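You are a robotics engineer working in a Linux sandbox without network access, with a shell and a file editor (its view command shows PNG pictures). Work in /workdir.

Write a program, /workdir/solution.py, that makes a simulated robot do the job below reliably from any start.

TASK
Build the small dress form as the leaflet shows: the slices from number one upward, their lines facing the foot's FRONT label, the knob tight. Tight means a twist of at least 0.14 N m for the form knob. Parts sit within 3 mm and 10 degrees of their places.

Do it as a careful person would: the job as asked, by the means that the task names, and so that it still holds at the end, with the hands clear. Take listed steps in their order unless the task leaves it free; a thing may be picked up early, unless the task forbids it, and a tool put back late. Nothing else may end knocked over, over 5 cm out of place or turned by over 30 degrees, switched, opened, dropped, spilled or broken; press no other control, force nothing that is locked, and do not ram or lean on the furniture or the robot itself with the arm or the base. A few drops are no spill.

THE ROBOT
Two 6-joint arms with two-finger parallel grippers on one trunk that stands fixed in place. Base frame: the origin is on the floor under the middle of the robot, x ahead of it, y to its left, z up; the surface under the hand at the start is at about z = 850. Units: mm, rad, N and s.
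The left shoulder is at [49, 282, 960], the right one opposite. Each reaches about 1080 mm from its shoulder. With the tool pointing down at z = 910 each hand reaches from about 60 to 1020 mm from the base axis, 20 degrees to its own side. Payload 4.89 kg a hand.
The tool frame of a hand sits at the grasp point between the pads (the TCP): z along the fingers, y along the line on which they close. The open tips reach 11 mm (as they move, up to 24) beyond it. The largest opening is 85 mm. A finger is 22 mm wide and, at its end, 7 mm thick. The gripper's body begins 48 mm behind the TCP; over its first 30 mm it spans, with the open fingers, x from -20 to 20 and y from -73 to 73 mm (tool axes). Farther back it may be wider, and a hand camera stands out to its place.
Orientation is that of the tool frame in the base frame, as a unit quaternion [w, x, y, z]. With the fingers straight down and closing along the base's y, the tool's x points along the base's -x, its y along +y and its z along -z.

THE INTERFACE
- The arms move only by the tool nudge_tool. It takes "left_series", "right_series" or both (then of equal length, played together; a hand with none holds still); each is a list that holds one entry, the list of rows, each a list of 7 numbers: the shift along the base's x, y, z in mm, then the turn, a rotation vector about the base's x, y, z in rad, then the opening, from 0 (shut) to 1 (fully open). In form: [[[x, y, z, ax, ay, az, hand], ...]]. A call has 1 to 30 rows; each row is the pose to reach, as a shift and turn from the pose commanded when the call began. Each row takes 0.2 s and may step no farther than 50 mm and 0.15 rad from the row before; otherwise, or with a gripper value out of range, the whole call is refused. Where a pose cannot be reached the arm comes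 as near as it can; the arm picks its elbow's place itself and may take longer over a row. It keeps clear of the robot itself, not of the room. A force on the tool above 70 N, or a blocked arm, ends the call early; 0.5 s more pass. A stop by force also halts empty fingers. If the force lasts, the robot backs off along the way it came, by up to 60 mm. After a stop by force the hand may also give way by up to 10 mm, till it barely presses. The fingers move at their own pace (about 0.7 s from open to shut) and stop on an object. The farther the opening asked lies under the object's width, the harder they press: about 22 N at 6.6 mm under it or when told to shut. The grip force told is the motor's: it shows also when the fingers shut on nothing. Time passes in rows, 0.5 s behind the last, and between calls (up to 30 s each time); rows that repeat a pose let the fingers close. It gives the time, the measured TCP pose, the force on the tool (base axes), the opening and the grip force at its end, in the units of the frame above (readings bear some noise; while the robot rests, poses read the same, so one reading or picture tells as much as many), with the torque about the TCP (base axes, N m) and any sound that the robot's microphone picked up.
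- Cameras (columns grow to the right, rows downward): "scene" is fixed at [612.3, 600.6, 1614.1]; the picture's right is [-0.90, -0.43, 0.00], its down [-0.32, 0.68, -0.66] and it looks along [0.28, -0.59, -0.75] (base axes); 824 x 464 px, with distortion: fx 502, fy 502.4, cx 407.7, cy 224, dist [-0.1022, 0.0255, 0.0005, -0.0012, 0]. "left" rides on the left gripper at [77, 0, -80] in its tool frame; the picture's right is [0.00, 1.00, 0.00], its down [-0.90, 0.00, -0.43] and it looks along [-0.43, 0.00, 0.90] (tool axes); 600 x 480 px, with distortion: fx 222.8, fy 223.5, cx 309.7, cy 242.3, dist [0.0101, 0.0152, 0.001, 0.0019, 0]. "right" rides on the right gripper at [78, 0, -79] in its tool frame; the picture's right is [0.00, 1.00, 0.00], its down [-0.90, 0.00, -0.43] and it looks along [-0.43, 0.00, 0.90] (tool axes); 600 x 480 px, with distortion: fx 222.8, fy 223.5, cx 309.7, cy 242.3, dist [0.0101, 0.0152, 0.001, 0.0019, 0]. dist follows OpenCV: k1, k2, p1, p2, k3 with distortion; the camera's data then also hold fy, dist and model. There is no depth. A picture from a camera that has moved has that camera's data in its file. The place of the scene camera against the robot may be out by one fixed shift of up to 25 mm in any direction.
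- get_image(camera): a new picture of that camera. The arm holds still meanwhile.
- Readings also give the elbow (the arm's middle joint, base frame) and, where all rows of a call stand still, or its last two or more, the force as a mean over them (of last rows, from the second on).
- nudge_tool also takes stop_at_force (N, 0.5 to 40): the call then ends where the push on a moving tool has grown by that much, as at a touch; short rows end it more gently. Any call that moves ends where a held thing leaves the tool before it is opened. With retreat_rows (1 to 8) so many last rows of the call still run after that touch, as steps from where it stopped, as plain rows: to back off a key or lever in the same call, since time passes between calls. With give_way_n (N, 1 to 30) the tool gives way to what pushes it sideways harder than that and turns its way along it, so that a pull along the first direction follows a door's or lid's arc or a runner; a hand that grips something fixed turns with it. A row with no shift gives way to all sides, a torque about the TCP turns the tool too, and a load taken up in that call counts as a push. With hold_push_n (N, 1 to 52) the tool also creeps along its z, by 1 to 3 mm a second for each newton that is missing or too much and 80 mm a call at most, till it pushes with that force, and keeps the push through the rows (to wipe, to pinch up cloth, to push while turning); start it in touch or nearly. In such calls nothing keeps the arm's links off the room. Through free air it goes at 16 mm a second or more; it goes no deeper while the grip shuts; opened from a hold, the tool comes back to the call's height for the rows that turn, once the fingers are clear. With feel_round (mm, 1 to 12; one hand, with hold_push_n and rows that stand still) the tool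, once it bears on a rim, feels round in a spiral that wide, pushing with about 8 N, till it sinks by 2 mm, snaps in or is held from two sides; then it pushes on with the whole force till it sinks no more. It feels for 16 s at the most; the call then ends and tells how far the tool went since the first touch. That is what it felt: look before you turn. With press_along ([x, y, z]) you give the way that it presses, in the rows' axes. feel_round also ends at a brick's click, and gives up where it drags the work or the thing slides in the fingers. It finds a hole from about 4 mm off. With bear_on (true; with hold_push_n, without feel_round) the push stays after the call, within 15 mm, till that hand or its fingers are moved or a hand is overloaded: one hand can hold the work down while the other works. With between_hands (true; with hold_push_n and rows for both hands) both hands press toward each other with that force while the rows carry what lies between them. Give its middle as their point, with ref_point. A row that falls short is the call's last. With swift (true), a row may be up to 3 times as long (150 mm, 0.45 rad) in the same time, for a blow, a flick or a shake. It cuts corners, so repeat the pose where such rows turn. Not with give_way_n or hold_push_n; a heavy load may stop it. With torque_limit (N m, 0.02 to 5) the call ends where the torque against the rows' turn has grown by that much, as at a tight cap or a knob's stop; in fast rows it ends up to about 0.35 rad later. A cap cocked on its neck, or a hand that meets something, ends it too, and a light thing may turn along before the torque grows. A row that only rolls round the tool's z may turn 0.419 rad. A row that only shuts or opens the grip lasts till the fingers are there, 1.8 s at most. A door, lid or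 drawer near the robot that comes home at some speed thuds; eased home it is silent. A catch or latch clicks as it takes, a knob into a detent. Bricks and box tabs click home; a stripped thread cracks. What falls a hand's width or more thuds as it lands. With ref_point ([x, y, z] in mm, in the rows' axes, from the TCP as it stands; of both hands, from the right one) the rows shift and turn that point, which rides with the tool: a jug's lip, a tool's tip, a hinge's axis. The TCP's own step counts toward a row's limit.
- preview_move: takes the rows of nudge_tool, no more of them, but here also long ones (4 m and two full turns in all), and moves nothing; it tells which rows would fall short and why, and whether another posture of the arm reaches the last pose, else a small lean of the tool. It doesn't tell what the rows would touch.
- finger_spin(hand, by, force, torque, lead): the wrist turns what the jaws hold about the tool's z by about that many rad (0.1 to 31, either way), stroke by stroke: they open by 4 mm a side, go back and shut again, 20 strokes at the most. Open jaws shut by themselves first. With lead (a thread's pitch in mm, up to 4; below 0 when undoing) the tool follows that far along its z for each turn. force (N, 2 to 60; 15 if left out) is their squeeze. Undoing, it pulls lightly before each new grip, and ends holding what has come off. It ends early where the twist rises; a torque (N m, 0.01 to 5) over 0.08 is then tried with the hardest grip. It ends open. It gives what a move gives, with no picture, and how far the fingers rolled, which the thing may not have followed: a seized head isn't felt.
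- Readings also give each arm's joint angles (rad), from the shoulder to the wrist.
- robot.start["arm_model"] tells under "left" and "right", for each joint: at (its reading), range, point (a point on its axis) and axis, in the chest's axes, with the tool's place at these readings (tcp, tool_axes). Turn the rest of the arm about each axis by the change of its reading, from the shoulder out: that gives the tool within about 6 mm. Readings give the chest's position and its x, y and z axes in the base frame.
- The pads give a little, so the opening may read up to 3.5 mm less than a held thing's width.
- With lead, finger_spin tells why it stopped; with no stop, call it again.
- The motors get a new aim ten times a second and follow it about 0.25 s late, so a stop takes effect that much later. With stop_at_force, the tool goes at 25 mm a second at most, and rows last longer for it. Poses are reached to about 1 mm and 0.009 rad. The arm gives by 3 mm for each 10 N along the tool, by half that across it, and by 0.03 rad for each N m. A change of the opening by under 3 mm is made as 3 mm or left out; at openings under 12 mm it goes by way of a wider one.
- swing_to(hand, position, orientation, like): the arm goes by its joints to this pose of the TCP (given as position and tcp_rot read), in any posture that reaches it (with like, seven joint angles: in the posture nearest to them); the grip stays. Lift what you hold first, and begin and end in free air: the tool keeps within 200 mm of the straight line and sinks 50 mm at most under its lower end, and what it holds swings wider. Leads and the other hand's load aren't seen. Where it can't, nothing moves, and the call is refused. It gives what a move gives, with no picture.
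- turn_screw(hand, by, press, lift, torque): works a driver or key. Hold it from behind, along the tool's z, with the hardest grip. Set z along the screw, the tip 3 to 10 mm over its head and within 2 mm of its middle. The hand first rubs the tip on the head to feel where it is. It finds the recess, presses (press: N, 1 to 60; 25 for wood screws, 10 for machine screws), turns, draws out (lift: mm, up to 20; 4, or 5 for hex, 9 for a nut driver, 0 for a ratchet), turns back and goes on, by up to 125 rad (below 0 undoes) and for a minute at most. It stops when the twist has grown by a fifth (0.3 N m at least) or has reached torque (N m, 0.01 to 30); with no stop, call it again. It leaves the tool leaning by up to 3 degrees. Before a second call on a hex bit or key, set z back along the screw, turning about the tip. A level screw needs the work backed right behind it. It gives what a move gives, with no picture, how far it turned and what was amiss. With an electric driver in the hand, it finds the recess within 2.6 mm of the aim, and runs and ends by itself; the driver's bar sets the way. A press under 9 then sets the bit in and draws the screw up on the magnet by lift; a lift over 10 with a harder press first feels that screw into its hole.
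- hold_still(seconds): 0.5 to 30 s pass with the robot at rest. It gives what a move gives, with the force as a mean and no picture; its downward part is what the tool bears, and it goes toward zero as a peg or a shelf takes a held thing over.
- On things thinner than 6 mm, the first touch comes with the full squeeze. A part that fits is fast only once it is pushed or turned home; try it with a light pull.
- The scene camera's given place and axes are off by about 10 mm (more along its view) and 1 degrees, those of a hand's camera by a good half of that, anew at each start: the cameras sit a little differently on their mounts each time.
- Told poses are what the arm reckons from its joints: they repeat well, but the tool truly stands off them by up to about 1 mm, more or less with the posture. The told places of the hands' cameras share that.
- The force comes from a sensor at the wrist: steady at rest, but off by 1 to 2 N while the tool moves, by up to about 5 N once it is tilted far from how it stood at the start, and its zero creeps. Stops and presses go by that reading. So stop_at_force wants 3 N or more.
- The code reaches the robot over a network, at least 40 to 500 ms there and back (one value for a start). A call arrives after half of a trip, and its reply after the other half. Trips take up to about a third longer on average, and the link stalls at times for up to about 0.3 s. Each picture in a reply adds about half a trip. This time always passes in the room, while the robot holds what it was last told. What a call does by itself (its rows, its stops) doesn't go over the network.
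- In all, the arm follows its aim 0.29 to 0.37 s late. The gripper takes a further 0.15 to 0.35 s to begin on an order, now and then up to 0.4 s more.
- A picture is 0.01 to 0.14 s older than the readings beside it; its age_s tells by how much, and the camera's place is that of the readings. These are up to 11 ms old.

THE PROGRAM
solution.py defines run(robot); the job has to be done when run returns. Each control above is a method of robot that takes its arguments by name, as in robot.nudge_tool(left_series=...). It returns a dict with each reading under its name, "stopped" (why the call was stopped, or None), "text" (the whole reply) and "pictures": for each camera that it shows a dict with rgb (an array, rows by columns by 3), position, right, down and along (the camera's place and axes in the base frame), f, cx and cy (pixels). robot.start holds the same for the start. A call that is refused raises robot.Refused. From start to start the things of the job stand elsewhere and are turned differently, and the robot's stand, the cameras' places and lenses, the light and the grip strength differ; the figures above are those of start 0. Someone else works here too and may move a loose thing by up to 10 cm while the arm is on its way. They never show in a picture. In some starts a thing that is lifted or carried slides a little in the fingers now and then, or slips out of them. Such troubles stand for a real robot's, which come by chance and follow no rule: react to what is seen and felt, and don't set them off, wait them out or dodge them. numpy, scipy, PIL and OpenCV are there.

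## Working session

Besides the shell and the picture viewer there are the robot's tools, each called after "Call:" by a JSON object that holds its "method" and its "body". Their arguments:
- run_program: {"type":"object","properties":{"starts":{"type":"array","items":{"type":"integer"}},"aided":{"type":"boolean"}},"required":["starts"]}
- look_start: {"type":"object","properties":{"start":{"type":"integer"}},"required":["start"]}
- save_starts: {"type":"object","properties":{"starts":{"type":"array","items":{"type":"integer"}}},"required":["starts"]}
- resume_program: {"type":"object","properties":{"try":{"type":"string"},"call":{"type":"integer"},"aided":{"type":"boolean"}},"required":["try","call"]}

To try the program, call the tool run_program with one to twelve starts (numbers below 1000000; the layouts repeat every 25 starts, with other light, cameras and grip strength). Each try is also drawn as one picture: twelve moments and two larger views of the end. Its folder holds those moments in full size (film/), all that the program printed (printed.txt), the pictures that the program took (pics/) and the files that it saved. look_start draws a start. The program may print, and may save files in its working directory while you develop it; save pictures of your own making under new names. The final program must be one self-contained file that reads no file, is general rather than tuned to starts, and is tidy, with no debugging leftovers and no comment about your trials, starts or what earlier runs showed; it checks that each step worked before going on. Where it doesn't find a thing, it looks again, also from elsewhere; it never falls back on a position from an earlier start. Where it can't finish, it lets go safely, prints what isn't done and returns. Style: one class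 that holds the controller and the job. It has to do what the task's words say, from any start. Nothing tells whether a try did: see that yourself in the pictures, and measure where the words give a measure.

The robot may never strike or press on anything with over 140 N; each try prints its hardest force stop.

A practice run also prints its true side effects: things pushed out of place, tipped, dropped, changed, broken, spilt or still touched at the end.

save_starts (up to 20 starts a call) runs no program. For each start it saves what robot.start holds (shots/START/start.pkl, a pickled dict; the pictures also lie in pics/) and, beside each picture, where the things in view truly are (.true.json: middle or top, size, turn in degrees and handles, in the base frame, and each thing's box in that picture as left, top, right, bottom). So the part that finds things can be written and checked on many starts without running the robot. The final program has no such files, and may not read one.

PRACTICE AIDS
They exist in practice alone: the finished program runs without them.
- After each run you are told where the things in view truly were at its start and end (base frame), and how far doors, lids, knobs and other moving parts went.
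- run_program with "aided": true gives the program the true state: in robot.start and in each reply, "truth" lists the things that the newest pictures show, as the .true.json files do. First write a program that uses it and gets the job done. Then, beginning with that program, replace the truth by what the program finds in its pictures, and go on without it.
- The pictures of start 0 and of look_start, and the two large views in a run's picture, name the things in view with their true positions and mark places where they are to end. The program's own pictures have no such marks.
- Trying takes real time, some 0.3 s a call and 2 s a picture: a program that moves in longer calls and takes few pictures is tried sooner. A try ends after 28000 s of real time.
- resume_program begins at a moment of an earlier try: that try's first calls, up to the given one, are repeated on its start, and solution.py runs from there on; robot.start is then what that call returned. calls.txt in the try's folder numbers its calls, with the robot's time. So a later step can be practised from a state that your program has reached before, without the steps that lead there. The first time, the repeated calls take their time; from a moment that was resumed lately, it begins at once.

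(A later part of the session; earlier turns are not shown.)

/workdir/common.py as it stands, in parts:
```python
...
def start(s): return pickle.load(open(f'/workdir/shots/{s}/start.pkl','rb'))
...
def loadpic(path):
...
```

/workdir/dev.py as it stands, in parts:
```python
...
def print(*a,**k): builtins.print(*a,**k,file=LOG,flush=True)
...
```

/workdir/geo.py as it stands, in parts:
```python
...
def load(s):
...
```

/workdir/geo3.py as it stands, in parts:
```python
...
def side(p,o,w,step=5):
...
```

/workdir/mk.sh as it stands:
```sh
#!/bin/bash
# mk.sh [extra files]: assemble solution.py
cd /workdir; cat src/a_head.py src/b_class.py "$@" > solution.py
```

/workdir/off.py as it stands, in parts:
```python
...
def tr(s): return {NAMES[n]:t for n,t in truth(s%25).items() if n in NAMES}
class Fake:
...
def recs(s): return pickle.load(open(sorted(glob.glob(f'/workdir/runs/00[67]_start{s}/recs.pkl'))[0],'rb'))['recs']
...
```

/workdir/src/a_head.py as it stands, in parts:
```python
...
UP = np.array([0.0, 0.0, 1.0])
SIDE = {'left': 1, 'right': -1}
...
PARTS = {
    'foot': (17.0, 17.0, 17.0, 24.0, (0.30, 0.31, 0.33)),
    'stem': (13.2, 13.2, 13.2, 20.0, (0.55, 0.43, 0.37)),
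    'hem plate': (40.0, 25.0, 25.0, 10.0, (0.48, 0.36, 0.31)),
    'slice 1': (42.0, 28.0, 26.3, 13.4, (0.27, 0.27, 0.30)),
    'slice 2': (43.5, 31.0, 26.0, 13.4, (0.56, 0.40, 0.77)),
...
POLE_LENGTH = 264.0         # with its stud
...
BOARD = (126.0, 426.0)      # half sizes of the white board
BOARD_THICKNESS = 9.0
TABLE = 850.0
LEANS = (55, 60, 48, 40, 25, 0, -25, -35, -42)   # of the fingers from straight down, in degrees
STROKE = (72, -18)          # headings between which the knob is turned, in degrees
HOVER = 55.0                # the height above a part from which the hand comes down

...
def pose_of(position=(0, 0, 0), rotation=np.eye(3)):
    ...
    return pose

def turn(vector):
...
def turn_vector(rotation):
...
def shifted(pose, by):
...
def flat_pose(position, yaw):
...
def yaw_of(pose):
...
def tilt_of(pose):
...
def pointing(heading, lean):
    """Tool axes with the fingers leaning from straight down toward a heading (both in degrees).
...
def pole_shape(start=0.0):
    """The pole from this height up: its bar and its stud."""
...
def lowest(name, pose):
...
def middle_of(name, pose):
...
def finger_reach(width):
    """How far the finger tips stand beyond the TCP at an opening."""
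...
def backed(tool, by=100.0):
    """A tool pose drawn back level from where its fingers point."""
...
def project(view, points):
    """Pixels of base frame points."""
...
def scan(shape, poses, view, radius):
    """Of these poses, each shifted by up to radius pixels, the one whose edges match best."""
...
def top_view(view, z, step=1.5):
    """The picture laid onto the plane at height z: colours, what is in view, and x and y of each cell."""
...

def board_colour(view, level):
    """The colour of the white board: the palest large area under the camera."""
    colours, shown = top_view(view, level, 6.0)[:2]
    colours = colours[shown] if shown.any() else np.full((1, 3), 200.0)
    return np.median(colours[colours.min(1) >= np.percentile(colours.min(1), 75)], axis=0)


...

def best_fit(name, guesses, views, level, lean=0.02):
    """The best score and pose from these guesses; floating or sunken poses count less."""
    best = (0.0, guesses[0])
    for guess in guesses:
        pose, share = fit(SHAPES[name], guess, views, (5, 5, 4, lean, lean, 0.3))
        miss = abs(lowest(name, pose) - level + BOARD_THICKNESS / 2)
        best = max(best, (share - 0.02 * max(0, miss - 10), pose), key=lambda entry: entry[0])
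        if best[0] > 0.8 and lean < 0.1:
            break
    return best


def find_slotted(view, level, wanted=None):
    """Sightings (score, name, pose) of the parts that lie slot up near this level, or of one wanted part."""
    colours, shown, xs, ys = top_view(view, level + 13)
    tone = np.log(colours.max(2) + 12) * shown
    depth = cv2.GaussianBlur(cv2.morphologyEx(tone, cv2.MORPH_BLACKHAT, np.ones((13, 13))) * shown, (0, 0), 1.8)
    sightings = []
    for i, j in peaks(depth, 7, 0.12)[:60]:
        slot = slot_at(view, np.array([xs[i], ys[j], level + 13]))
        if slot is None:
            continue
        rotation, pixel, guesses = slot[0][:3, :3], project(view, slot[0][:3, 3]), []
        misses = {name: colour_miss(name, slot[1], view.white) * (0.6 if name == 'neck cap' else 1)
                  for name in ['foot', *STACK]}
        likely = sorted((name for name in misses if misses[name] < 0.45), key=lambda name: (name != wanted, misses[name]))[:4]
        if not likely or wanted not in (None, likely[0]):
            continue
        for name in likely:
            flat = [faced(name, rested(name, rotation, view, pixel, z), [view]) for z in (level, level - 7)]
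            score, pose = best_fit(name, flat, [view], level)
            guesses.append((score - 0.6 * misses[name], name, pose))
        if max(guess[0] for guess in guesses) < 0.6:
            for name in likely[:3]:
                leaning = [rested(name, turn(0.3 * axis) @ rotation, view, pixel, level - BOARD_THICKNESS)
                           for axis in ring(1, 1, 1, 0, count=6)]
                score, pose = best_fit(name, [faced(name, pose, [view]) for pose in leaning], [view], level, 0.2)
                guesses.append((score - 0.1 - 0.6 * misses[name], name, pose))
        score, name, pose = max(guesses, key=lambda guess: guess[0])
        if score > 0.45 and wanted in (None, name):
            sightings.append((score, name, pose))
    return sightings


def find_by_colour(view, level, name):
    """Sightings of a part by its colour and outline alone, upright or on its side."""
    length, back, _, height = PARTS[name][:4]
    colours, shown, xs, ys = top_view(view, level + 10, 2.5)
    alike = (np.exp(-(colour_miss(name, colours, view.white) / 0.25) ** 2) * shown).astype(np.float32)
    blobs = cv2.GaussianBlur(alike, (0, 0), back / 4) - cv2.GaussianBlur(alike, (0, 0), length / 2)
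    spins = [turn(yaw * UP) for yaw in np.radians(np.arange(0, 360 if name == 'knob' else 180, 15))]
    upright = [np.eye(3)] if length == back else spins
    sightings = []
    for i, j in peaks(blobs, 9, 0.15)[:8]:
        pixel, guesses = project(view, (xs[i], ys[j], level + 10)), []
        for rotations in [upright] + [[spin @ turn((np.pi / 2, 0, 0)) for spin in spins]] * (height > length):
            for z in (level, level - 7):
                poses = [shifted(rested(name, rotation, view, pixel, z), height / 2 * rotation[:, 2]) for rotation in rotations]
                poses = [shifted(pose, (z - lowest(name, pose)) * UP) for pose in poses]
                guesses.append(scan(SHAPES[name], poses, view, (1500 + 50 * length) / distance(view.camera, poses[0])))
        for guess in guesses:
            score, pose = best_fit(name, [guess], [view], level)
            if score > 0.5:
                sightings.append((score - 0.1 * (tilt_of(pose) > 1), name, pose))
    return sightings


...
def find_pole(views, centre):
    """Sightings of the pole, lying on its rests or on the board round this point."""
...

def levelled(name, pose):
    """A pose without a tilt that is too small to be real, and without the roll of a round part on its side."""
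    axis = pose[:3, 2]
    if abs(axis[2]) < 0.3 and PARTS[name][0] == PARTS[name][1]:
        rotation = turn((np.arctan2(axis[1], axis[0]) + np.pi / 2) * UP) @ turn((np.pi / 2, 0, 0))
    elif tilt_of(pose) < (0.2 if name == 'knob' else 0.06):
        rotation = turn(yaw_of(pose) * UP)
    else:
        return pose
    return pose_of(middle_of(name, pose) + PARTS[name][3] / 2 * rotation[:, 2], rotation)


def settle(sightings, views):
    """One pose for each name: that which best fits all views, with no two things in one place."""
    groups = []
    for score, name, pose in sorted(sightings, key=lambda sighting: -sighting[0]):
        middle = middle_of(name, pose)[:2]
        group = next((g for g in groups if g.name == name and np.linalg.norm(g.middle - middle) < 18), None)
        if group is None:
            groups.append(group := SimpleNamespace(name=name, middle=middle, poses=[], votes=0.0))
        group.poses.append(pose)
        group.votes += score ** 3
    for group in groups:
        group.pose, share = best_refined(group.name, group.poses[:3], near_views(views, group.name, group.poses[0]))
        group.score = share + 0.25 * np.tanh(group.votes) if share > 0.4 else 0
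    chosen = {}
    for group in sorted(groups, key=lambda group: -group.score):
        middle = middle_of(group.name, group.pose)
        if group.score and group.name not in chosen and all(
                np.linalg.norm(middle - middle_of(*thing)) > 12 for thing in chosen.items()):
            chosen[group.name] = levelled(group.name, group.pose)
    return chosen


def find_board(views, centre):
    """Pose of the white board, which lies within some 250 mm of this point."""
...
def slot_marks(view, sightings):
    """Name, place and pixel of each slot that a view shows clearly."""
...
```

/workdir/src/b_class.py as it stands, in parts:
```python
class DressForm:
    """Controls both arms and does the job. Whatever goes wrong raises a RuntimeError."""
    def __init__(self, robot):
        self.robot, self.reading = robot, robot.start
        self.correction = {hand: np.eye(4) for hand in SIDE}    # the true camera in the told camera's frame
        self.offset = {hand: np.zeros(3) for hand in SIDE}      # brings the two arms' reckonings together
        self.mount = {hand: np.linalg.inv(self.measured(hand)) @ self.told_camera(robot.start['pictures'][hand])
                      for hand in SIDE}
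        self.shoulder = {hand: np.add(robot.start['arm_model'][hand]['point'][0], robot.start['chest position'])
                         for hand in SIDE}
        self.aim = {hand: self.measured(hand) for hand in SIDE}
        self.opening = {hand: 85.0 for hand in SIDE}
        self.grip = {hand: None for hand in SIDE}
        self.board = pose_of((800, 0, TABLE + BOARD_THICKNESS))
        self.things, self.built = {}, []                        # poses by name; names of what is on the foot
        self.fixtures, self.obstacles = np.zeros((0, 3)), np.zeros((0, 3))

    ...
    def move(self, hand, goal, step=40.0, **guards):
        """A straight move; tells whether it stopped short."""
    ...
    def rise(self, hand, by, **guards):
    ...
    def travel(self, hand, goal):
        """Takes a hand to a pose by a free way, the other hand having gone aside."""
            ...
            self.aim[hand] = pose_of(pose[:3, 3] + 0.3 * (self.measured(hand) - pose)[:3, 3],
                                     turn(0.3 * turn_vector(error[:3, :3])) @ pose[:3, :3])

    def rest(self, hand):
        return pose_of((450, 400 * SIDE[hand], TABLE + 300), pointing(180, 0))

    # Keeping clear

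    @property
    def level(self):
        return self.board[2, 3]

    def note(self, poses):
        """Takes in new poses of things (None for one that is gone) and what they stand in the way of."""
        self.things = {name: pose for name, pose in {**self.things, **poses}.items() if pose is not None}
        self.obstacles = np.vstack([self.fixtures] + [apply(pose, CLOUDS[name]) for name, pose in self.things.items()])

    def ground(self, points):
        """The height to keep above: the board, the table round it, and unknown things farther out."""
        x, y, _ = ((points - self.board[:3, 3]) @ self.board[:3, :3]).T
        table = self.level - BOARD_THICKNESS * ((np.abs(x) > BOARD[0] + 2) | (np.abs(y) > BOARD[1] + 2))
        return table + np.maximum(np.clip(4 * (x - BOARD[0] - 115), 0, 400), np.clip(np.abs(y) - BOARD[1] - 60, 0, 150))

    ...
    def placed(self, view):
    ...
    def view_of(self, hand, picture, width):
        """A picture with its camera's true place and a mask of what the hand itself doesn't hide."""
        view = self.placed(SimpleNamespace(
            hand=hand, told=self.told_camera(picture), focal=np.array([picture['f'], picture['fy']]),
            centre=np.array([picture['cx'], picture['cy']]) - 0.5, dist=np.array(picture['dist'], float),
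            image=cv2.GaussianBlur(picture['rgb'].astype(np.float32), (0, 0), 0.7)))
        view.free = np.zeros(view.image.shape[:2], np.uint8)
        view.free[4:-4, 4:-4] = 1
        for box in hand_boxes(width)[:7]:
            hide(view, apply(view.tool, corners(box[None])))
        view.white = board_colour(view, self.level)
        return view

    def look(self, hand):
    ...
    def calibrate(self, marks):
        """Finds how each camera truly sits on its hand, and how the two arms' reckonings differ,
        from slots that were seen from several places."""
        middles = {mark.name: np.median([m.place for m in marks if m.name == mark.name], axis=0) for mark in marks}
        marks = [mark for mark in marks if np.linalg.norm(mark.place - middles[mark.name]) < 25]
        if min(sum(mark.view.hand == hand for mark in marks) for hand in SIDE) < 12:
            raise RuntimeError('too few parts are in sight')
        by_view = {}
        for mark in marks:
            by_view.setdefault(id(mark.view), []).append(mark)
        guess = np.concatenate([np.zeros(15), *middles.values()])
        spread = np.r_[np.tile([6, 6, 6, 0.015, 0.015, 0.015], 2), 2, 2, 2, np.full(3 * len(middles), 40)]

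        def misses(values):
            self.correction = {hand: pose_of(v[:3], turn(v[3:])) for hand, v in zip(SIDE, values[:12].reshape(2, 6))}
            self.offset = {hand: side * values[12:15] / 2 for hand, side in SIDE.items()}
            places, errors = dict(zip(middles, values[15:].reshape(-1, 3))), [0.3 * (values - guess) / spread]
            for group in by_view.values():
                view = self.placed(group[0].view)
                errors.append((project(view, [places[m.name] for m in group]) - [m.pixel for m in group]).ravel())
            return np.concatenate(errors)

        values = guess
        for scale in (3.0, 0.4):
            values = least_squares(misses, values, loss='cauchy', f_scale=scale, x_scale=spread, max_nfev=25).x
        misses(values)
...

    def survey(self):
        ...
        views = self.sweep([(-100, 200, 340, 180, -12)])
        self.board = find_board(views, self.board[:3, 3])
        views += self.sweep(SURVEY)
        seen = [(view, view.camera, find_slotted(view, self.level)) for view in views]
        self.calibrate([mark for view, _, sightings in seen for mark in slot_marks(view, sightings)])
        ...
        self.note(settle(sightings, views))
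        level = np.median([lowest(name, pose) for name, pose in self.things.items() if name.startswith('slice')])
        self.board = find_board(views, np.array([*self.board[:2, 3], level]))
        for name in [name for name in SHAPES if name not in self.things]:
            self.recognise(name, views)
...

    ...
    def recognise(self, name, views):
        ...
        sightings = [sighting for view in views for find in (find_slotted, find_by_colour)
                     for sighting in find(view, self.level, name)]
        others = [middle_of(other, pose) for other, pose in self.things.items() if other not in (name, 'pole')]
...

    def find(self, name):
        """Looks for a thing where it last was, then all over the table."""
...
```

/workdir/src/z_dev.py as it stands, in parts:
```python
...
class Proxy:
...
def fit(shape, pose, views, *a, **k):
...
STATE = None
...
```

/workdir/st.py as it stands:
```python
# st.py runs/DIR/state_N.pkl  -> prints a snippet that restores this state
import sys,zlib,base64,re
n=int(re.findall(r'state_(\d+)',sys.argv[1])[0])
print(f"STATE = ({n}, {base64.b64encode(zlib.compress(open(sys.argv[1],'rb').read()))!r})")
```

View /workdir/runs/017_start4/fits.png

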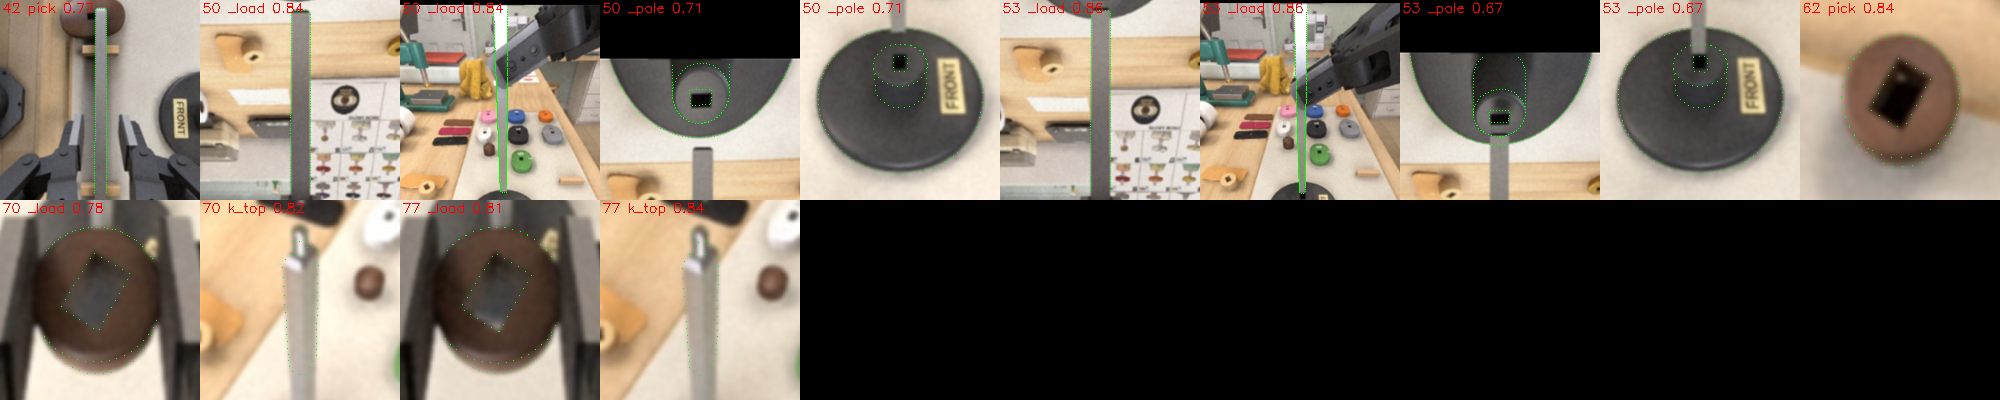

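```bash
cd /workdir && cat off.py common.py t2.py; cat dry.py; ls runs; python3 - <<'E'
import json,glob,collections
z=collections.defaultdict(list)
for s in range(25):
    for f in glob.glob(f'shots/{s}/**/*scene*.true.json',recursive=True):
        d=json.load(open(f))
        if s==0: print(str(d)[:900])
        break
E
```

```text
"""offline harness"""
import sys,glob,pickle,time,importlib
import numpy as np,cv2
np.set_printoptions(suppress=True,precision=2,linewidth=200)
from common import truth,start,save,loadpic
import solution as S
from solution import *
NAMES={'form stem':'stem','hem plate':'hem plate','form neck':'neck','brass neck cap':'neck cap','form knob':'knob','dress form foot':'foot','form pole':'pole'}
for i,c in enumerate('black purple blue teal green yellow orange red pink beige grey cream white'.split()): NAMES[c+' cork slice']=f'slice {i+1}'
def tr(s): return {NAMES[n]:t for n,t in truth(s%25).items() if n in NAMES}
class Fake:
    Refused=Exception
    def __init__(s,st): s.start=st
def recs(s): return pickle.load(open(sorted(glob.glob(f'/workdir/runs/00[67]_start{s}/recs.pkl'))[0],'rb'))['recs']
STARTS=[0,1,4,6,11,12,14,16,19,23,24]
import numpy as np, cv2, pickle, json
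def proj(p,P):
    P=np.asarray(P,float); d=P-np.asarray(p['position'])
    x=d@np.asarray(p['right']); y=d@np.asarray(p['down']); z=d@np.asarray(p['along'])
    x=x/z;y=y/z
    k1,k2,p1,p2,k3=p['dist']; r=x*x+y*y
    g=1+r*(k1+r*(k2+r*k3))
    u=x*g+2*p1*x*y+p2*(r+2*x*x); v=y*g+p1*(r+2*y*y)+2*p2*x*y
    return np.stack([p['f']*u+p['cx'],p['fy']*v+p['cy']],-1)
def ortho(p,x0,x1,y0,y1,z,s):
    X,Y=np.meshgrid(np.arange(x1,x0,-1/s),np.arange(y1,y0,-1/s),indexing='ij')
    uv=proj(p,np.stack([X,Y,np.full_like(X,z)],-1)).astype(np.float32)
    return cv2.remap(p['rgb'],uv[...,0],uv[...,1],cv2.INTER_CUBIC)
def start(s): return pickle.load(open(f'/workdir/shots/{s}/start.pkl','rb'))
def truth(s):
    T={}
    for c in ['scene','left','right']:
        for t in json.load(open(f'/workdir/shots/{s}/pics/000_{c}.true.json'))['things']: T[t['name']]=t
    return T
def save(n,im): cv2.imwrite(f'/workdir/pics/{n}.png',np.ascontiguousarray(im[...,::-1]))
def loadpic(path):
    p=json.load(open(path.replace('.png','.json')))
    for k in ['position','right','down','along','dist']: p[k]=np.array(p[k])
    p['rgb']=cv2.imread(path)[...,::-1].copy(); return p
from t1 import *
from multiprocessing import Pool
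cv2.setNumThreads(1)
def one(s):
    d=bot(s,False); t=[time.time()]
    V=[d.view_of(r['h'],r['pic'],85) for r in recs(s)]
    B0=find_board([V[0],V[9]],np.array([800,0,859.]))
    A=[find_slotted(v,859) for v in V]; t.append(time.time())
    old=[v.camera for v in V]; raw=A
    q=d.calibrate([m for v,a in zip(V,A) for m in slot_marks(v,a)]); t.append(time.time())
    A=[find_slotted(v,859) for v in V]
    for k in (10,11,12,14): A[k]+=find_by_colour(V[k],859,'knob')
    if s==14:
        for k in (1,2,3,5): A[k]+=find_by_colour(V[k],859,'stem')
    t.append(time.time())
    C=settle(sum(A,[]),V); t.append(time.time())
    B=find_board(V,B0[:3,3])
    return C,A,np.diff(t),B0,B,q,d.correction,d.offset
if __name__=='__main__':
    pickle.dump(dict(zip(STARTS,Pool(2).map(one,STARTS))),open('det.pkl','wb'))
from off import *
from multiprocessing import Pool
import traceback
cv2.setNumThreads(1)
D=pickle.load(open('det.pkl','rb'))
S.fit=lambda shape,pose,*a,**k:(pose,1.0); S.facing=lambda *a:1; S.scan=lambda sh,poses,*a:poses[0]; S.hide=lambda *a:None
class Dry(DressForm):
    def measured(s,h): return s.aim[h] if hasattr(s,'aim') else DressForm.measured(s,h)
    def play(s,h,poses,**g):
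        for p in poses:
            if s.links(h,p) is None: s.log.append(f'REACH {h} {p[:3,3].round()}'); break
        s.aim[h]=poses[-1]; s.reading=dict(s.reading,stopped=None); s.reading[h+'_width']=max(s.opening[h],s.w); s.calls+=1; return False
    def route(s,h,g):
        try:
            t=time.time(); w=DressForm.route(s,h,g); t=time.time()-t
            if t>1 or len(w)>4: s.log.append(f'(route {len(w)} {t:.0f}s)')
            return w
        except RuntimeError:
            f=lambda p:f'{p[:3,3].round()} hd{np.degrees(np.arctan2(p[0,1],-p[1,1])):.0f} ln{np.degrees(np.arctan2(p[2,0],-p[2,2])):.0f} c{s.clearance(h,p,s.opening[h],s.grip[h]):.1f}'
            s.log.append(f'<{s.built[-1:]} {f(s.aim[h])} -> {f(g)}>'); raise
    def look(s,h): return SimpleNamespace(hand=h,tool=s.aim[h])
    def plan(s,n):
        t=time.time(); w=DressForm.plan(s,n); s.w=w.grip.width; t=time.time()-t
        tool=w.goal@w.grip.pose
        s.log.append(f"{w.grip.name.replace('slice ','s')}:{w.hand[0]}{w.grip.lean}"+('n' if w.grip.opening-w.grip.width<10 else '')+('' if w.final else '>')+(f'[{t:.0f}s]' if t>2 else '')); return w
def world(s):
    T=tr(s); c=np.array(T['pole']['centre'],float); F=c+[126,6,0]; W={'foot':flat_pose((F[0],F[1],893),-np.pi/2)}
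    R=turn((np.pi/2,0,0)); W['pole']=pose_of(c-132*R[:,2],R)
    for n,t in T.items():
        if n in PARTS and n!='foot': W[n]=flat_pose(np.array(t['centre'])+[0,0,PARTS[n][3]/2],np.radians(t['yaw']))
    rng=np.random.default_rng(s)
    for n,p in (('neck',(140,-120,866)),('neck cap',(140,30,858)),('knob',(53,-170,885))):
        if n not in W: W[n]=flat_pose((F[0]+p[0],F[1]+p[1],p[2]),rng.uniform(0,6))
    if s in D:
        for n in ('neck','neck cap','knob','stem'): W[n]=levelled(n,D[s][0][n])
    if s==11: W['hem plate']=pose_of((686,406,868),turn((0,0,-1.45))@turn((0,-0.22,0)))
    return W,F
def one(s):
    d=Dry(Fake(start(s))); d.log=[]; d.calls=0; d.w=0; W,F=world(s); t0=time.time()
    try:
        d.board=pose_of((F[0]-35,F[1],859)); d.note(W); d.note_fixtures()
        n=len(d.sweep(SURVEY)); d.log.append(f'views{n}')
        for name in ['pole',*STACK,'knob']: d.add(name) if name!='knob' else d.fetch(name)
        d.grip={h:None for h in SIDE}
        n=len(d.sweep(SEARCH)); d.log.append(f'views{n}')
    except Exception as e: d.log.append('FAIL '+(str(e) if isinstance(e,RuntimeError) else traceback.format_exc())+' @'+' '.join(f.name for f in traceback.extract_tb(e.__traceback__)))
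    return f'{s} {time.time()-t0:.0f}s {d.calls}c '+' '.join(x for x in d.log if not (x[0]=='s' and x.endswith('55') and (x[-3]=='l')==(x[1]=='t' or int(x[1:x.index(":")])%2==0)))
if __name__=='__main__':
    for r in Pool(2).imap(one,[int(a) for a in sys.argv[1:]] or range(25)): print(r,flush=True)
002_start1
004_start1
005_start1
006_start1
007_start0
007_start11
007_start12
007_start14
007_start16
007_start19
007_start23
007_start24
007_start4
007_start6
008_start1
009_start1
010_start1
011_start1
012_start1
013_start1
014_start1
015_start1
016_start1
017_start4
{'time_s': 0.0, 'things': [{'name': 'form pole', 'centre': [729.0, -86.0, 875.0], 'size': [12.0, 8.0, 264.0], 'yaw': 0.0, 'tilt': 90, 'foot_top_z': [871.0, 879.0], 'box': [481, 170, 527, 264]}, {'name': 'form stem', 'centre': [1005.0, 30.0, 860.0], 'size': [27.0, 27.0, 20.0], 'yaw': -168.0, 'tilt': 0, 'foot_top_z': [850.0, 870.0], 'box': [347, 206, 361, 222]}, {'name': 'hem plate', 'centre': [692.0, 99.0, 864.0], 'size': [80.0, 50.0, 10.0], 'yaw': -180.0, 'tilt': 0, 'foot_top_z': [859.0, 869.0], 'box': [470, 280, 517, 312]}, {'name': 'black cork slice', 'centre': [821.0, -338.0, 865.0], 'size': [84.0, 54.0, 13.0], 'yaw': -90.0, 'tilt': 0, 'foot_top_z': [859.0, 872.0], 'box': [488, 116, 515, 144]}, {'name': 'purple cork slice', 'centre': [911.0, 178.0, 865.0], 'size': [87.0, 57.0, 13.0], 'yaw': -90.0, 'tilt': 0, 'foot_top_z': [859.0, 872.0], 'box': [339, 265, 380, 309]}, {'name': 'blue co
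```

```bash
cd /workdir && python3 - <<'E'
from off import *
import collections
z=collections.defaultdict(list)
for s in range(25):
    for n,t in tr(s).items(): z[n].append(tuple(t['foot_top_z']))
for n in z: print(n,collections.Counter(z[n]).most_common())
D=pickle.load(open('det.pkl','rb'))
for s in D:
    C=D[s][0]; T=tr(s)
    L=[lowest(n,p)-0.3 for n,p in C.items() if n.startswith('slice') and p[1,3]>C['foot'][1,3]]
    R=[lowest(n,p)-0.3 for n,p in C.items() if n.startswith('slice') and p[1,3]<C['foot'][1,3]]
    print(s,'L',np.median(L).round(1),'R',np.median(R).round(1),'foot',C['foot'][2,3].round(1),D[s][7]['left'], 'stem',C['stem'][2,3].round(1), 'corr',D[s][6]['left'][:3,3],D[s][6]['right'][:3,3])
E
```

```text
pole [((871.0, 879.0), 25)]
stem [((850.0, 870.0), 17), ((859.0, 879.0), 7), ((845.0, 882.0), 1)]
hem plate [((859.0, 869.0), 24), ((849.0, 877.0), 1)]
slice 1 [((859.0, 872.0), 25)]
slice 2 [((859.0, 872.0), 25)]
slice 3 [((859.0, 872.0), 25)]
slice 4 [((859.0, 872.0), 25)]
slice 5 [((859.0, 872.0), 25)]
slice 6 [((859.0, 872.0), 25)]
slice 7 [((859.0, 872.0), 25)]
slice 8 [((859.0, 872.0), 25)]
slice 9 [((859.0, 872.0), 25)]
slice 10 [((859.0, 872.0), 25)]
slice 11 [((859.0, 872.0), 25)]
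slice 12 [((859.0, 872.0), 25)]
slice 13 [((859.0, 872.0), 25)]
0 L 857.2 R 857.9 foot 892.0 [ 0.7  0.2 -0.1] stem 870.1 corr [-5.8 -3.2 -1.9] [-7.4  8.3  0.2]
1 L 856.5 R 857.8 foot 890.6 [ 0.7 -0.6  0.4] stem 868.6 corr [0.  2.9 9. ] [-1.  -1.5 -3.9]
4 L 856.9 R 856.6 foot 891.0 [0.1 0.6 1. ] stem 877.7 corr [ 2.6 -3.4 -5.1] [ -4.1  -0.4 -14.4]
6 L 857.0 R 857.5 foot 890.7 [0.5 0.5 0.7] stem 869.4 corr [ 0.5  3.3 -6.8] [1.7 1.1 4.6]
11 L 856.6 R 857.7 foot 891.0 [-0.2 -0.1  0.5] stem 868.9 corr [-2.6  1.1  5.4] [ 4.6  4.  13.2]
12 L 857.0 R 856.6 foot 891.3 [0.1 0.2 0.3] stem 868.9 corr [-2.5  0.2 -2.5] [-7.1 -1.3 -3.6]
14 L 857.1 R 857.0 foot 891.0 [-0.8  0.1  0.3] stem 863.3 corr [-0.4 -1.3  3.3] [-0.3 -4.8  3.9]
16 L 857.0 R 857.6 foot 891.4 [ 1.  -0.5  0.4] stem 869.9 corr [-0.3 -0.1  3.4] [ 3.7  1.2 -8.9]
19 L 856.6 R 858.0 foot 891.0 [-0.1 -0.7  0.2] stem 878.2 corr [0.4 0.8 5.5] [-3.5 -2.1  4.5]
23 L 858.0 R 857.6 foot 891.7 [0.6 0.2 1. ] stem 870.2 corr [5.7 2.6 5.8] [-0.1  1.4 -5.9]
24 L 855.8 R 857.1 foot 890.7 [-0.2 -0.3 -0.3] stem 868.6 corr [ 0.4 -3.8  6.8] [-2.   9.2  5.3]
```

```bash
cd /workdir && python3 st.py runs/017_start4/state_58.pkl > src/state.py && cat > src/x1.py <<'E'
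def main(job):
    top=job.things['pole']@pose_of(POLE_LENGTH*UP); top=pose_of(top[:3,3],job.things['foot'][:3,:3])
    shape=[[p-POLE_LENGTH*UP for p in g] for g in pole_shape(170)]
    allv=[]
    for hand in ('right','left'):
        views=[]
        for hd,back in ((30,100),(75,100),(115,100),(75,45)):
            tool=backed(pose_of(top[:3,3]+(0,0,28),pointing(-SIDE[hand]*hd,55)),back+9)
            job.travel(hand,tool); views.append(job.look(hand))
        t=scan(shape,[top],views[1],9)
        t,sh=fit(shape,t,views,(3,3,3,.02,.02,.02),(4,3,2,1.5,1.5)); print(hand,t[:3,3],sh,np.degrees(turn_vector(t[:3,:3]@top[:3,:3].T)))
        for v in views:
            u,sh=fit(shape,t,[v],(3,3,.1,.01,.01,.02),(2,2,1.5,1.5)); print('  ',u[:3,3],round(sh,2))
        allv+=views
    t,sh=fit(shape,t,allv,(3,3,3,.02,.02,.02),(3,2,1.5,1.5)); print('both',t[:3,3],sh)
    for hand in ('left','right'):
        p=pose_of((690,-30+SIDE[hand]*50,940),pointing(180,0))
        job.opening[hand]=0
        job.travel(hand,p); job.move(hand,shifted(p,-50*UP)); f0=job.reading[hand+'_force'][2]
        job.move(hand,shifted(p,-62*UP),step=0.5,stop_at_force=3)
        print(hand,job.reading[hand+'_position'],job.reading[hand+'_force'][2]-f0,job.reading[hand+'_width'],finger_reach(0))
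        job.rise(hand,60)
E
./mk.sh src/z_dev.py src/state.py src/x1.py
```

```text
(no output)
```

Call:
{"method": "resume_program", "body": {"try": "017_start4", "call": 58}}

```text
start 4: the program crashed; ended at 131 s after 0 calls; force stops 0; side effects: none; picture: runs/018_start4/film.png
truly, at the start (base frame, mm): form pole middle [679.0, -36.0, 875.0], turned 0.0 degrees; form stem middle [893.0, 133.0, 869.0], turned 164.0 degrees; hem plate middle [669.0, 92.0, 864.0], turned -174.0 degrees; black cork slice middle [771.0, -288.0, 865.0], turned -90.0 degrees; purple cork slice middle [861.0, 228.0, 865.0], turned -90.0 degrees; blue cork slice middle [772.0, -404.0, 865.0], turned -90.0 degrees; teal cork slice middle [858.0, 344.0, 865.0], turned -90.0 degrees; green cork slice middle [769.0, -172.0, 865.0], turned -90.0 degrees; yellow cork slice middle [680.0, 228.0, 865.0], turned -90.0 degrees; orange cork slice middle [680.0, -404.0, 865.0], turned -90.0 degrees; red cork slice middle [693.0, 354.0, 865.0], turned 164.0 degrees; pink cork slice middle [853.0, -404.0, 865.0], turned -90.0 degrees; beige cork slice middle [767.0, 228.0, 865.0], turned -90.0 degrees; grey cork slice middle [682.0, -288.0, 865.0], turned -90.0 degrees; cream cork slice middle [771.0, 344.0, 865.0], turned -90.0 degrees; white cork slice middle [858.0, -288.0, 865.0], turned -90.0 degrees
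truly, at the end (base frame, mm): form pole middle [805.0, -30.0, 1001.0], turned 89.0 degrees; form stem middle [893.0, 133.0, 869.0], turned 164.0 degrees; hem plate middle [669.0, 92.0, 864.0], turned -174.0 degrees; black cork slice middle [771.0, -288.0, 865.0], turned -90.0 degrees; purple cork slice middle [861.0, 228.0, 865.0], turned -90.0 degrees; blue cork slice middle [772.0, -404.0, 865.0], turned -90.0 degrees; teal cork slice middle [858.0, 344.0, 865.0], turned -90.0 degrees; green cork slice middle [769.0, -172.0, 865.0], turned -90.0 degrees; yellow cork slice middle [680.0, 228.0, 865.0], turned -90.0 degrees; orange cork slice middle [680.0, -404.0, 865.0], turned -90.0 degrees; red cork slice middle [693.0, 354.0, 865.0], turned 164.0 degrees; pink cork slice middle [853.0, -404.0, 865.0], turned -90.0 degrees; beige cork slice middle [767.0, 228.0, 865.0], turned -90.0 degrees; grey cork slice middle [682.0, -288.0, 865.0], turned -90.0 degrees; cream cork slice middle [771.0, 344.0, 865.0], turned -90.0 degrees; white cork slice middle [858.0, -288.0, 865.0], turned -90.0 degrees
Traceback (most recent call last):
  File "solution.py", line 1279, in run
    T0 = time.time(); job = DressForm(Proxy(robot))
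                            ~~~~~~~~~^^^^^^^^^^^^^^
  File "solution.py", line 672, in __init__
    self.mount = {hand: np.linalg.inv(self.measured(hand)) @ self.told_camera(robot.start['pictures'][hand])
                                                                              ~~~~~~~~~~~~~~~~~~~~~~~^^^^^^
KeyError: 'left'
```

```bash
cd /workdir && python3 - <<'E'
s=open('src/z_dev.py').read()
s=s.replace("T0 = time.time(); job = DressForm(Proxy(robot))","T0 = time.time(); job = object.__new__(DressForm) if STATE else DressForm(Proxy(robot))\n    job.robot, job.reading = Proxy(robot), robot.start")
open('src/z_dev.py','w').write(s)
E
./mk.sh src/z_dev.py src/state.py src/x1.py
```

```text
(no output)
```

Call:
{"method": "resume_program", "body": {"try": "017_start4", "call": 58}}

```text
start 4: the program ran to its end; ended at 146 s after 6 calls; force stops 0; side effects: none; picture: runs/019_start4/film.png
truly, at the start (base frame, mm): form pole middle [679.0, -36.0, 875.0], turned 0.0 degrees; form stem middle [893.0, 133.0, 869.0], turned 164.0 degrees; hem plate middle [669.0, 92.0, 864.0], turned -174.0 degrees; black cork slice middle [771.0, -288.0, 865.0], turned -90.0 degrees; purple cork slice middle [861.0, 228.0, 865.0], turned -90.0 degrees; blue cork slice middle [772.0, -404.0, 865.0], turned -90.0 degrees; teal cork slice middle [858.0, 344.0, 865.0], turned -90.0 degrees; green cork slice middle [769.0, -172.0, 865.0], turned -90.0 degrees; yellow cork slice middle [680.0, 228.0, 865.0], turned -90.0 degrees; orange cork slice middle [680.0, -404.0, 865.0], turned -90.0 degrees; red cork slice middle [693.0, 354.0, 865.0], turned 164.0 degrees; pink cork slice middle [853.0, -404.0, 865.0], turned -90.0 degrees; beige cork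 slice middle [767.0, 228.0, 865.0], turned -90.0 degrees; grey cork slice middle [682.0, -288.0, 865.0], turned -90.0 degrees; cream cork slice middle [771.0, 344.0, 865.0], turned -90.0 degrees; white cork slice middle [858.0, -288.0, 865.0], turned -90.0 degrees
truly, at the end (base frame, mm): form pole middle [805.0, -30.0, 1001.0], turned 89.0 degrees; form stem middle [893.0, 133.0, 869.0], turned 164.0 degrees; hem plate middle [669.0, 92.0, 864.0], turned -174.0 degrees; black cork slice middle [771.0, -288.0, 865.0], turned -90.0 degrees; purple cork slice middle [861.0, 228.0, 865.0], turned -90.0 degrees; blue cork slice middle [772.0, -404.0, 865.0], turned -90.0 degrees; teal cork slice middle [858.0, 344.0, 865.0], turned -90.0 degrees; green cork slice middle [769.0, -172.0, 865.0], turned -90.0 degrees; yellow cork slice middle [680.0, 228.0, 865.0], turned -90.0 degrees; orange cork slice middle [680.0, -404.0, 865.0], turned -90.0 degrees; red cork slice middle [693.0, 354.0, 865.0], turned 164.0 degrees; pink cork slice middle [853.0, -404.0, 865.0], turned -90.0 degrees; beige cork slice middle [767.0, 228.0, 865.0], turned -90.0 degrees; grey cork slice middle [682.0, -288.0, 865.0], turned -90.0 degrees; cream cork slice middle [771.0, 344.0, 865.0], turned -90.0 degrees; white cork slice middle [858.0, -288.0, 865.0], turned -90.0 degrees
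d(job.look(hand))
    ~~~~~~~~~~^^^^^^^^^^^
  File "solution.py", line 717, in travel
    self.go(hand, goal)
    ~~~~~~~^^^^^^^^^^^^
  File "solution.py", line 720, in go
    for pose in self.route(hand, goal):
                ~~~~~~~~~~^^^^^^^^^^^^
  File "solution.py", line 823, in route
    raise RuntimeError(f'the {hand} hand finds no free way')
RuntimeError: the right hand finds no free way

calls 64 real 20 built 1
```

```bash
cd /workdir && sed -i 's/((30,100),(75,100),(115,100),(75,45))/((5,100),(45,100),(85,100),(85,45))/' src/x1.py && ./mk.sh src/z_dev.py src/state.py src/x1.py
```

```text
(no output)
```

Call:
{"method": "resume_program", "body": {"try": "017_start4", "call": 58}}

```text
start 4: the program ran to its end; ended at 222 s after 34 calls; force stops 0; side effects: none; picture: runs/020_start4/film.png
truly, at the start (base frame, mm): form pole middle [679.0, -36.0, 875.0], turned 0.0 degrees; form stem middle [893.0, 133.0, 869.0], turned 164.0 degrees; hem plate middle [669.0, 92.0, 864.0], turned -174.0 degrees; black cork slice middle [771.0, -288.0, 865.0], turned -90.0 degrees; purple cork slice middle [861.0, 228.0, 865.0], turned -90.0 degrees; blue cork slice middle [772.0, -404.0, 865.0], turned -90.0 degrees; teal cork slice middle [858.0, 344.0, 865.0], turned -90.0 degrees; green cork slice middle [769.0, -172.0, 865.0], turned -90.0 degrees; yellow cork slice middle [680.0, 228.0, 865.0], turned -90.0 degrees; orange cork slice middle [680.0, -404.0, 865.0], turned -90.0 degrees; red cork slice middle [693.0, 354.0, 865.0], turned 164.0 degrees; pink cork slice middle [853.0, -404.0, 865.0], turned -90.0 degrees; beige cork slice middle [767.0, 228.0, 865.0], turned -90.0 degrees; grey cork slice middle [682.0, -288.0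, 865.0], turned -90.0 degrees; cream cork slice middle [771.0, 344.0, 865.0], turned -90.0 degrees; white cork slice middle [858.0, -288.0, 865.0], turned -90.0 degrees
truly, at the end (base frame, mm): form pole middle [805.0, -30.0, 1001.0], turned 89.0 degrees; form stem middle [893.0, 133.0, 869.0], turned 164.0 degrees; hem plate middle [669.0, 92.0, 864.0], turned -174.0 degrees; black cork slice middle [771.0, -288.0, 865.0], turned -90.0 degrees; purple cork slice middle [861.0, 228.0, 865.0], turned -90.0 degrees; blue cork slice middle [772.0, -404.0, 865.0], turned -90.0 degrees; teal cork slice middle [858.0, 344.0, 865.0], turned -90.0 degrees; green cork slice middle [769.0, -172.0, 865.0], turned -90.0 degrees; yellow cork slice middle [680.0, 228.0, 865.0], turned -90.0 degrees; orange cork slice middle [680.0, -404.0, 865.0], turned -90.0 degrees; red cork slice middle [693.0, 354.0, 865.0], turned 164.0 degrees; pink cork slice middle [853.0, -404.0, 865.0], turned -90.0 degrees; beige cork slice middle [767.0, 228.0, 865.0], turned -90.0 degrees; grey cork slice middle [682.0, -288.0, 865.0], turned -90.0 degrees; cream cork slice middle [771.0, 344.0, 865.0], turned -90.0 degrees; white cork slice middle [858.0, -288.0, 865.0], turned -90.0 degrees
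right [ 805.1  -30.2 1131.2] 0.8067865 [ 0.   0.  -0.3]
   [ 804.8  -30.2 1131.2] 0.74
   [ 805.1  -30.4 1131.2] 0.82
   [ 805.3  -29.4 1131.2] 0.8
   [ 805.   -29.8 1131.2] 0.83
left [ 805.2  -30.5 1132.9] 0.7974837 [ 0.3 -0.1  0.5]
   [ 805.   -30.3 1132.9] 0.76
   [ 805.3  -30.5 1132.9] 0.82
   [ 805.3  -30.9 1132.9] 0.85
   [ 805.2  -30.4 1132.9] 0.79
both [ 805.1  -30.5 1132.6] 0.78778994
left [690.0, 19.9, 882.6] 0.09999999999999998 0.0 23.963782690663372
right [690.3, -79.7, 882.7] 0.4 0.0 23.963782690663372
calls 92 real 104 built 1
```

```bash
cd /workdir && python3 - <<'E'
s=open('src/b_class.py').read()
old=s[s.index("        guess = np.concatenate([np.zeros(15), *middles.values()])"):s.index("        values = guess\n")]
new='''        guess = np.concatenate([np.zeros(14), *middles.values()])
        spread = np.r_[np.tile([6, 6, 6, 0.015, 0.015, 0.015], 2), 2, 2, np.full(3 * len(middles), 40)]

        def misses(values):
            self.correction = {hand: pose_of(v[:3], turn(v[3:])) for hand, v in zip(SIDE, values[:12].reshape(2, 6))}
            self.offset = {hand: side * np.append(values[12:14], 0) / 2 for hand, side in SIDE.items()}
            places = dict(zip(middles, values[14:].reshape(-1, 3)))
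            errors = [0.3 * (values - guess) / spread,
                      [2 * (place[2] - PARTS[name][3] - LEVEL + DD) for name, place in places.items() if name.startswith('slice')]]
            for group in by_view.values():
                view = self.placed(group[0].view)
                errors.append((project(view, [places[m.name] for m in group]) - [m.pixel for m in group]).ravel())
            return np.concatenate(errors)

'''
s=s.replace(old,new)
open('src/b_class.py','w').write(s)
s=open('src/a_head.py').read()
s=s.replace("TABLE = 850.0\n","TABLE = 850.0\nLEVEL = TABLE + BOARD_THICKNESS\nDD = 0\n")
open('src/a_head.py','w').write(s)
E
./mk.sh; ls runs/017_start4/pics | head -30; ls runs/020_start4/pics; cat t1.py | head -20
cat > t14.py <<'E'
from off import *
from multiprocessing import Pool
import os
cv2.setNumThreads(1)
def one(s):
    out=[]
    d=DressForm(Fake(start(max(s,0) if s>=0 else 4)))
    if s>=0: V=[d.view_of(r['h'],r['pic'],85) for r in recs(s)]
    else:
        F=[f for f in sorted(glob.glob('runs/017_start4/pics/*.png')) if 'scene' not in f and not os.path.basename(f).startswith('000')][:18]
        V=[d.view_of('left' if 'left' in f else 'right',loadpic(f),85) for f in F]
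        P=[d.view_of('left' if 'left' in f else 'right',loadpic(f),85) for f in sorted(glob.glob('runs/020_start4/pics/*.png')) if 'scene' not in f][-8:]
    A=[find_slotted(v,859) for v in V]; cams=[v.camera for v in V]
    M=[m for v,a in zip(V,A) for m in slot_marks(v,a)]
    for dd in (0,0.7):
        S.DD=dd; d.calibrate(M)
        si=[(sc,n,d.placed(v).camera@np.linalg.inv(c)@p) for v,c,a in zip(V,cams,A) for sc,n,p in a]
        C=settle(si,V)
        L=[lowest(n,p)-0.3 for n,p in C.items() if n.startswith('slice') and p[1,3]>C['foot'][1,3]]
        R=[lowest(n,p)-0.3 for n,p in C.items() if n.startswith('slice') and p[1,3]<C['foot'][1,3]]
        pole=max(find_pole(V,np.array([C['foot'][0,3]-35,C['foot'][1,3],859])),key=lambda x:x[0])[2]
        o=f"{s} dd{dd} L {np.median(L):.1f} R {np.median(R):.1f} foot {C['foot'][:3,3]} pole {middle_of('pole',pole)} off {d.offset['left']}"
        if s<0:
            shape=[[p-POLE_LENGTH*UP for p in g] for g in pole_shape(170)]
            for h in SIDE:
                t,sh=fit(shape,flat_pose((805,-30,1132.5),np.pi/2),[d.placed(v) for v in P if v.hand==h],(3,3,3,.02,.02,.02),(4,3,2,1.5,1.5)); o+=f' {h} {t[:3,3]}'
        out.append(o)
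    return '\n'.join(out)
for r in Pool(2).imap(one,[-1,0,1,6,12,19,23,24]): print(r,flush=True)
E
OMP_NUM_THREADS=1 python3 t14.py
```

```text
000_left.json
000_left.png
000_right.json
000_right.png
000_scene.json
000_scene.png
004_left.json
004_left.png
008_right.json
008_right.png
012_left.json
012_left.png
014_left.json
014_left.png
017_left.json
017_left.png
019_left.json
019_left.png
021_left.json
021_left.png
024_left.json
024_left.png
026_left.json
026_left.png
029_left.json
029_left.png
033_right.json
033_right.png
035_right.json
035_right.png
079_right.json
079_right.png
084_right.json
084_right.png
086_right.json
086_right.png
089_right.json
089_right.png
094_left.json
094_left.png
099_left.json
099_left.png
101_left.json
101_left.png
103_left.json
103_left.png
from off import *
cal=pickle.load(open('cal.pkl','rb'))
def bot(s,calibrated=True):
    d=DressForm(Fake(start(s)))
    if calibrated:
      for h in SIDE:
        c=cal[s,h][0]; d.correction[h]=pose_of(c[3:6],turn(c[:3]).T)
    return d
if __name__=='__main__':
  col={};rows=[]
  for s in STARTS:
    d=bot(s); T=tr(s); T['foot']=dict(centre=np.array(T['pole']['centre'])+[126,5,0],yaw=-90)
    t0=time.time(); cnt={}; bad=[]
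    for k,r in enumerate(recs(s)):
        v=d.view_of(r['h'],r['pic'],85)
        for n,(sc,p,c) in find_slotted(v,PARTS,859).items():
            if n in T:
                e=np.linalg.norm(p[:2,3]-T[n]['centre'][:2]); dy=(np.degrees(yaw_of(p))-T[n]['yaw']); m=360 if n.startswith(('sl','fo')) else 180; dy=(dy+m/2)%m-m/2
                if e>12 or abs(dy)>12: bad.append((k,n,round(sc,2),int(e),int(dy)))
                else: col.setdefault(n,[]).append([*c,sc]); cnt[n]=cnt.get(n,0)+1
-1 dd0 L 857.4 R 858.2 foot [804.81 -29.73 891.23] pole [678.68 -35.47 874.65] off [0.13 0.3  0.  ] left [ 805.32  -30.38 1131.78] right [ 804.8   -30.13 1132.66]
-1 dd0.7 L 857.1 R 857.9 foot [804.9  -29.71 890.6 ] pole [678.63 -35.38 874.09] off [0.19 0.59 0.  ] left [ 805.39  -30.14 1131.81] right [ 804.71  -30.48 1132.93]
0 dd0 L 858.0 R 858.5 foot [855.2  -79.98 892.42] pole [729.28 -85.73 875.6 ] off [ 0.68 -0.01  0.  ]
0 dd0.7 L 857.8 R 858.2 foot [855.29 -80.   892.07] pole [729.34 -85.72 875.26] off [0.67 0.17 0.  ]
1 dd0 L 857.0 R 858.6 foot [854.97 -79.62 890.7 ] pole [729.17 -86.04 874.99] off [ 0.81 -0.51  0.  ]
1 dd0.7 L 856.8 R 858.4 foot [855.12 -79.58 890.46] pole [729.22 -85.63 874.65] off [ 0.86 -0.38  0.  ]
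6 dd0 L 857.2 R 858.5 foot [805.18  70.11 891.18] pole [678.86  64.19 874.55] off [0.67 0.16 0.  ]
6 dd0.7 L 856.8 R 858.1 foot [805.25  70.12 890.78] pole [678.9   64.13 874.1 ] off [0.63 0.43 0.  ]
12 dd0 L 857.6 R 858.1 foot [854.46 -79.63 891.45] pole [728.25 -85.44 875.24] off [0.15 0.1  0.  ]
12 dd0.7 L 857.4 R 857.7 foot [854.57 -79.64 891.13] pole [728.32 -85.39 874.88] off [0.19 0.27 0.  ]
19 dd0 L 857.1 R 858.6 foot [854.93  20.18 891.45] pole [728.91  14.44 875.01] off [-0.04 -1.07  0.  ]
19 dd0.7 L 857.0 R 858.3 foot [854.94  20.18 890.95] pole [728.94  14.44 874.59] off [-0.02 -0.67  0.  ]
23 dd0 L 857.9 R 858.0 foot [ 804.85 -178.77  891.52] pole [ 678.75 -185.06  875.03] off [0.79 0.45 0.  ]
23 dd0.7 L 857.6 R 857.5 foot [ 804.94 -178.74  891.14] pole [ 678.79 -185.01  874.57] off [0.8  0.66 0.  ]
24 dd0 L 857.1 R 858.1 foot [805.12  20.93 891.83] pole [678.98  15.35 874.43] off [-0.36 -0.95  0.  ]
24 dd0.7 L 856.9 R 857.9 foot [805.19  20.97 891.34] pole [679.02  15.12 874.13] off [-0.35 -0.68  0.  ]
```

```bash
cd /workdir && cp -r src src_v1 && python3 - <<'E'
import re
s=open('src/a_head.py').read()
s=s.replace("""BOARD_THICKNESS = 9.0
TABLE = 850.0
LEVEL = TABLE + BOARD_THICKNESS
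DD = 0
""","""TABLE = 850.0
LEVEL = TABLE + 9.0         # the top of the board
""")
s=s.replace("def board_colour(view, level):","def board_colour(view):").replace("top_view(view, level, 6.0)","top_view(view, LEVEL, 6.0)")
s=s.replace("def best_fit(name, guesses, views, level, lean=0.02):","def best_fit(name, guesses, views, lean=0.02):")
s=s.replace("miss = abs(lowest(name, pose) - level + BOARD_THICKNESS / 2)","miss = abs(lowest(name, pose) - (LEVEL + TABLE) / 2)")
s=s.replace("def find_slotted(view, level, wanted=None):","def find_slotted(view, wanted=None):").replace("that lie slot up near this level, or","that lie slot up, or")
s=s.replace("def find_by_colour(view, level, name):","def find_by_colour(view, name):")
s=s.replace("level + 13","LEVEL + 13").replace("level + 10","LEVEL + 10").replace("(level, level - 7)","(LEVEL, LEVEL - 7)").replace("level - BOARD_THICKNESS","TABLE")
s=s.replace("[view], level, 0.2)","[view], 0.2)").replace("[view], level)","[view])")
old=s[s.index("def levelled(name, pose):"):s.index("def settle(")]
new='''def levelled(name, pose):
    """A pose without a tilt or a height above the board or table that is too small to be real,
    and without the roll of a round part on its side."""
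    axis = pose[:3, 2]
    if abs(axis[2]) < 0.3 and PARTS[name][0] == PARTS[name][1]:
        rotation = turn((np.arctan2(axis[1], axis[0]) + np.pi / 2) * UP) @ turn((np.pi / 2, 0, 0))
    elif tilt_of(pose) < (0.2 if name == 'knob' else 0.06):
        rotation = turn(yaw_of(pose) * UP)
    else:
        return pose
    pose = pose_of(middle_of(name, pose) + PARTS[name][3] / 2 * rotation[:, 2], rotation)
    gap = min((lowest(name, pose) - ground for ground in (LEVEL, TABLE)), key=abs)
    return shifted(pose, -gap * UP) if abs(gap) < 4.5 else pose


'''
s=s.replace(old,new)
open('src/a_head.py','w').write(s)

s=open('src/b_class.py').read()
s=s.replace("pose_of((800, 0, TABLE + BOARD_THICKNESS))","pose_of((800, 0, LEVEL))")
s=s.replace('''    @property
    def level(self):
        return self.board[2, 3]

''','')
s=s.replace("table = self.level - BOARD_THICKNESS * ((np.abs(x) > BOARD[0] + 2) | (np.abs(y) > BOARD[1] + 2))","table = np.where((np.abs(x) > BOARD[0] + 2) | (np.abs(y) > BOARD[1] + 2), TABLE, LEVEL)")
s=s.replace("board_colour(view, self.level)","board_colour(view)").replace("find_slotted(view, self.level)","find_slotted(view)").replace("find(view, self.level, name)","find(view, name)")
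s=s.replace(" - LEVEL + DD)"," - LEVEL)")
s=s.replace('''        level = np.median([lowest(name, pose) for name, pose in self.things.items() if name.startswith('slice')])
        self.board = find_board(views, np.array([*self.board[:2, 3], level]))
''','''        self.board = find_board(views, self.board[:3, 3])
''')
s=s.replace("self.level","LEVEL")
open('src/b_class.py','w').write(s)
E
grep -n "level\b\|BOARD_THICK" src/a_head.py src/b_class.py
```

```text
src/a_head.py:176:    """A tool pose drawn back level from where its fingers point."""
src/a_head.py:297:    """Colour gradient across an edge at these offsets from it, and the level that counts as clear."""
src/a_head.py:449:def rested(name, rotation, view, pixel, level):
src/a_head.py:450:    """The pose with this rotation whose origin shows at a pixel and which rests on a level."""
src/a_head.py:451:    return pose_of(sight_point(view, pixel, level - lowest(name, pose_of(rotation=rotation))), rotation)
src/a_head.py:523:    views in the level plane through a point."""
```

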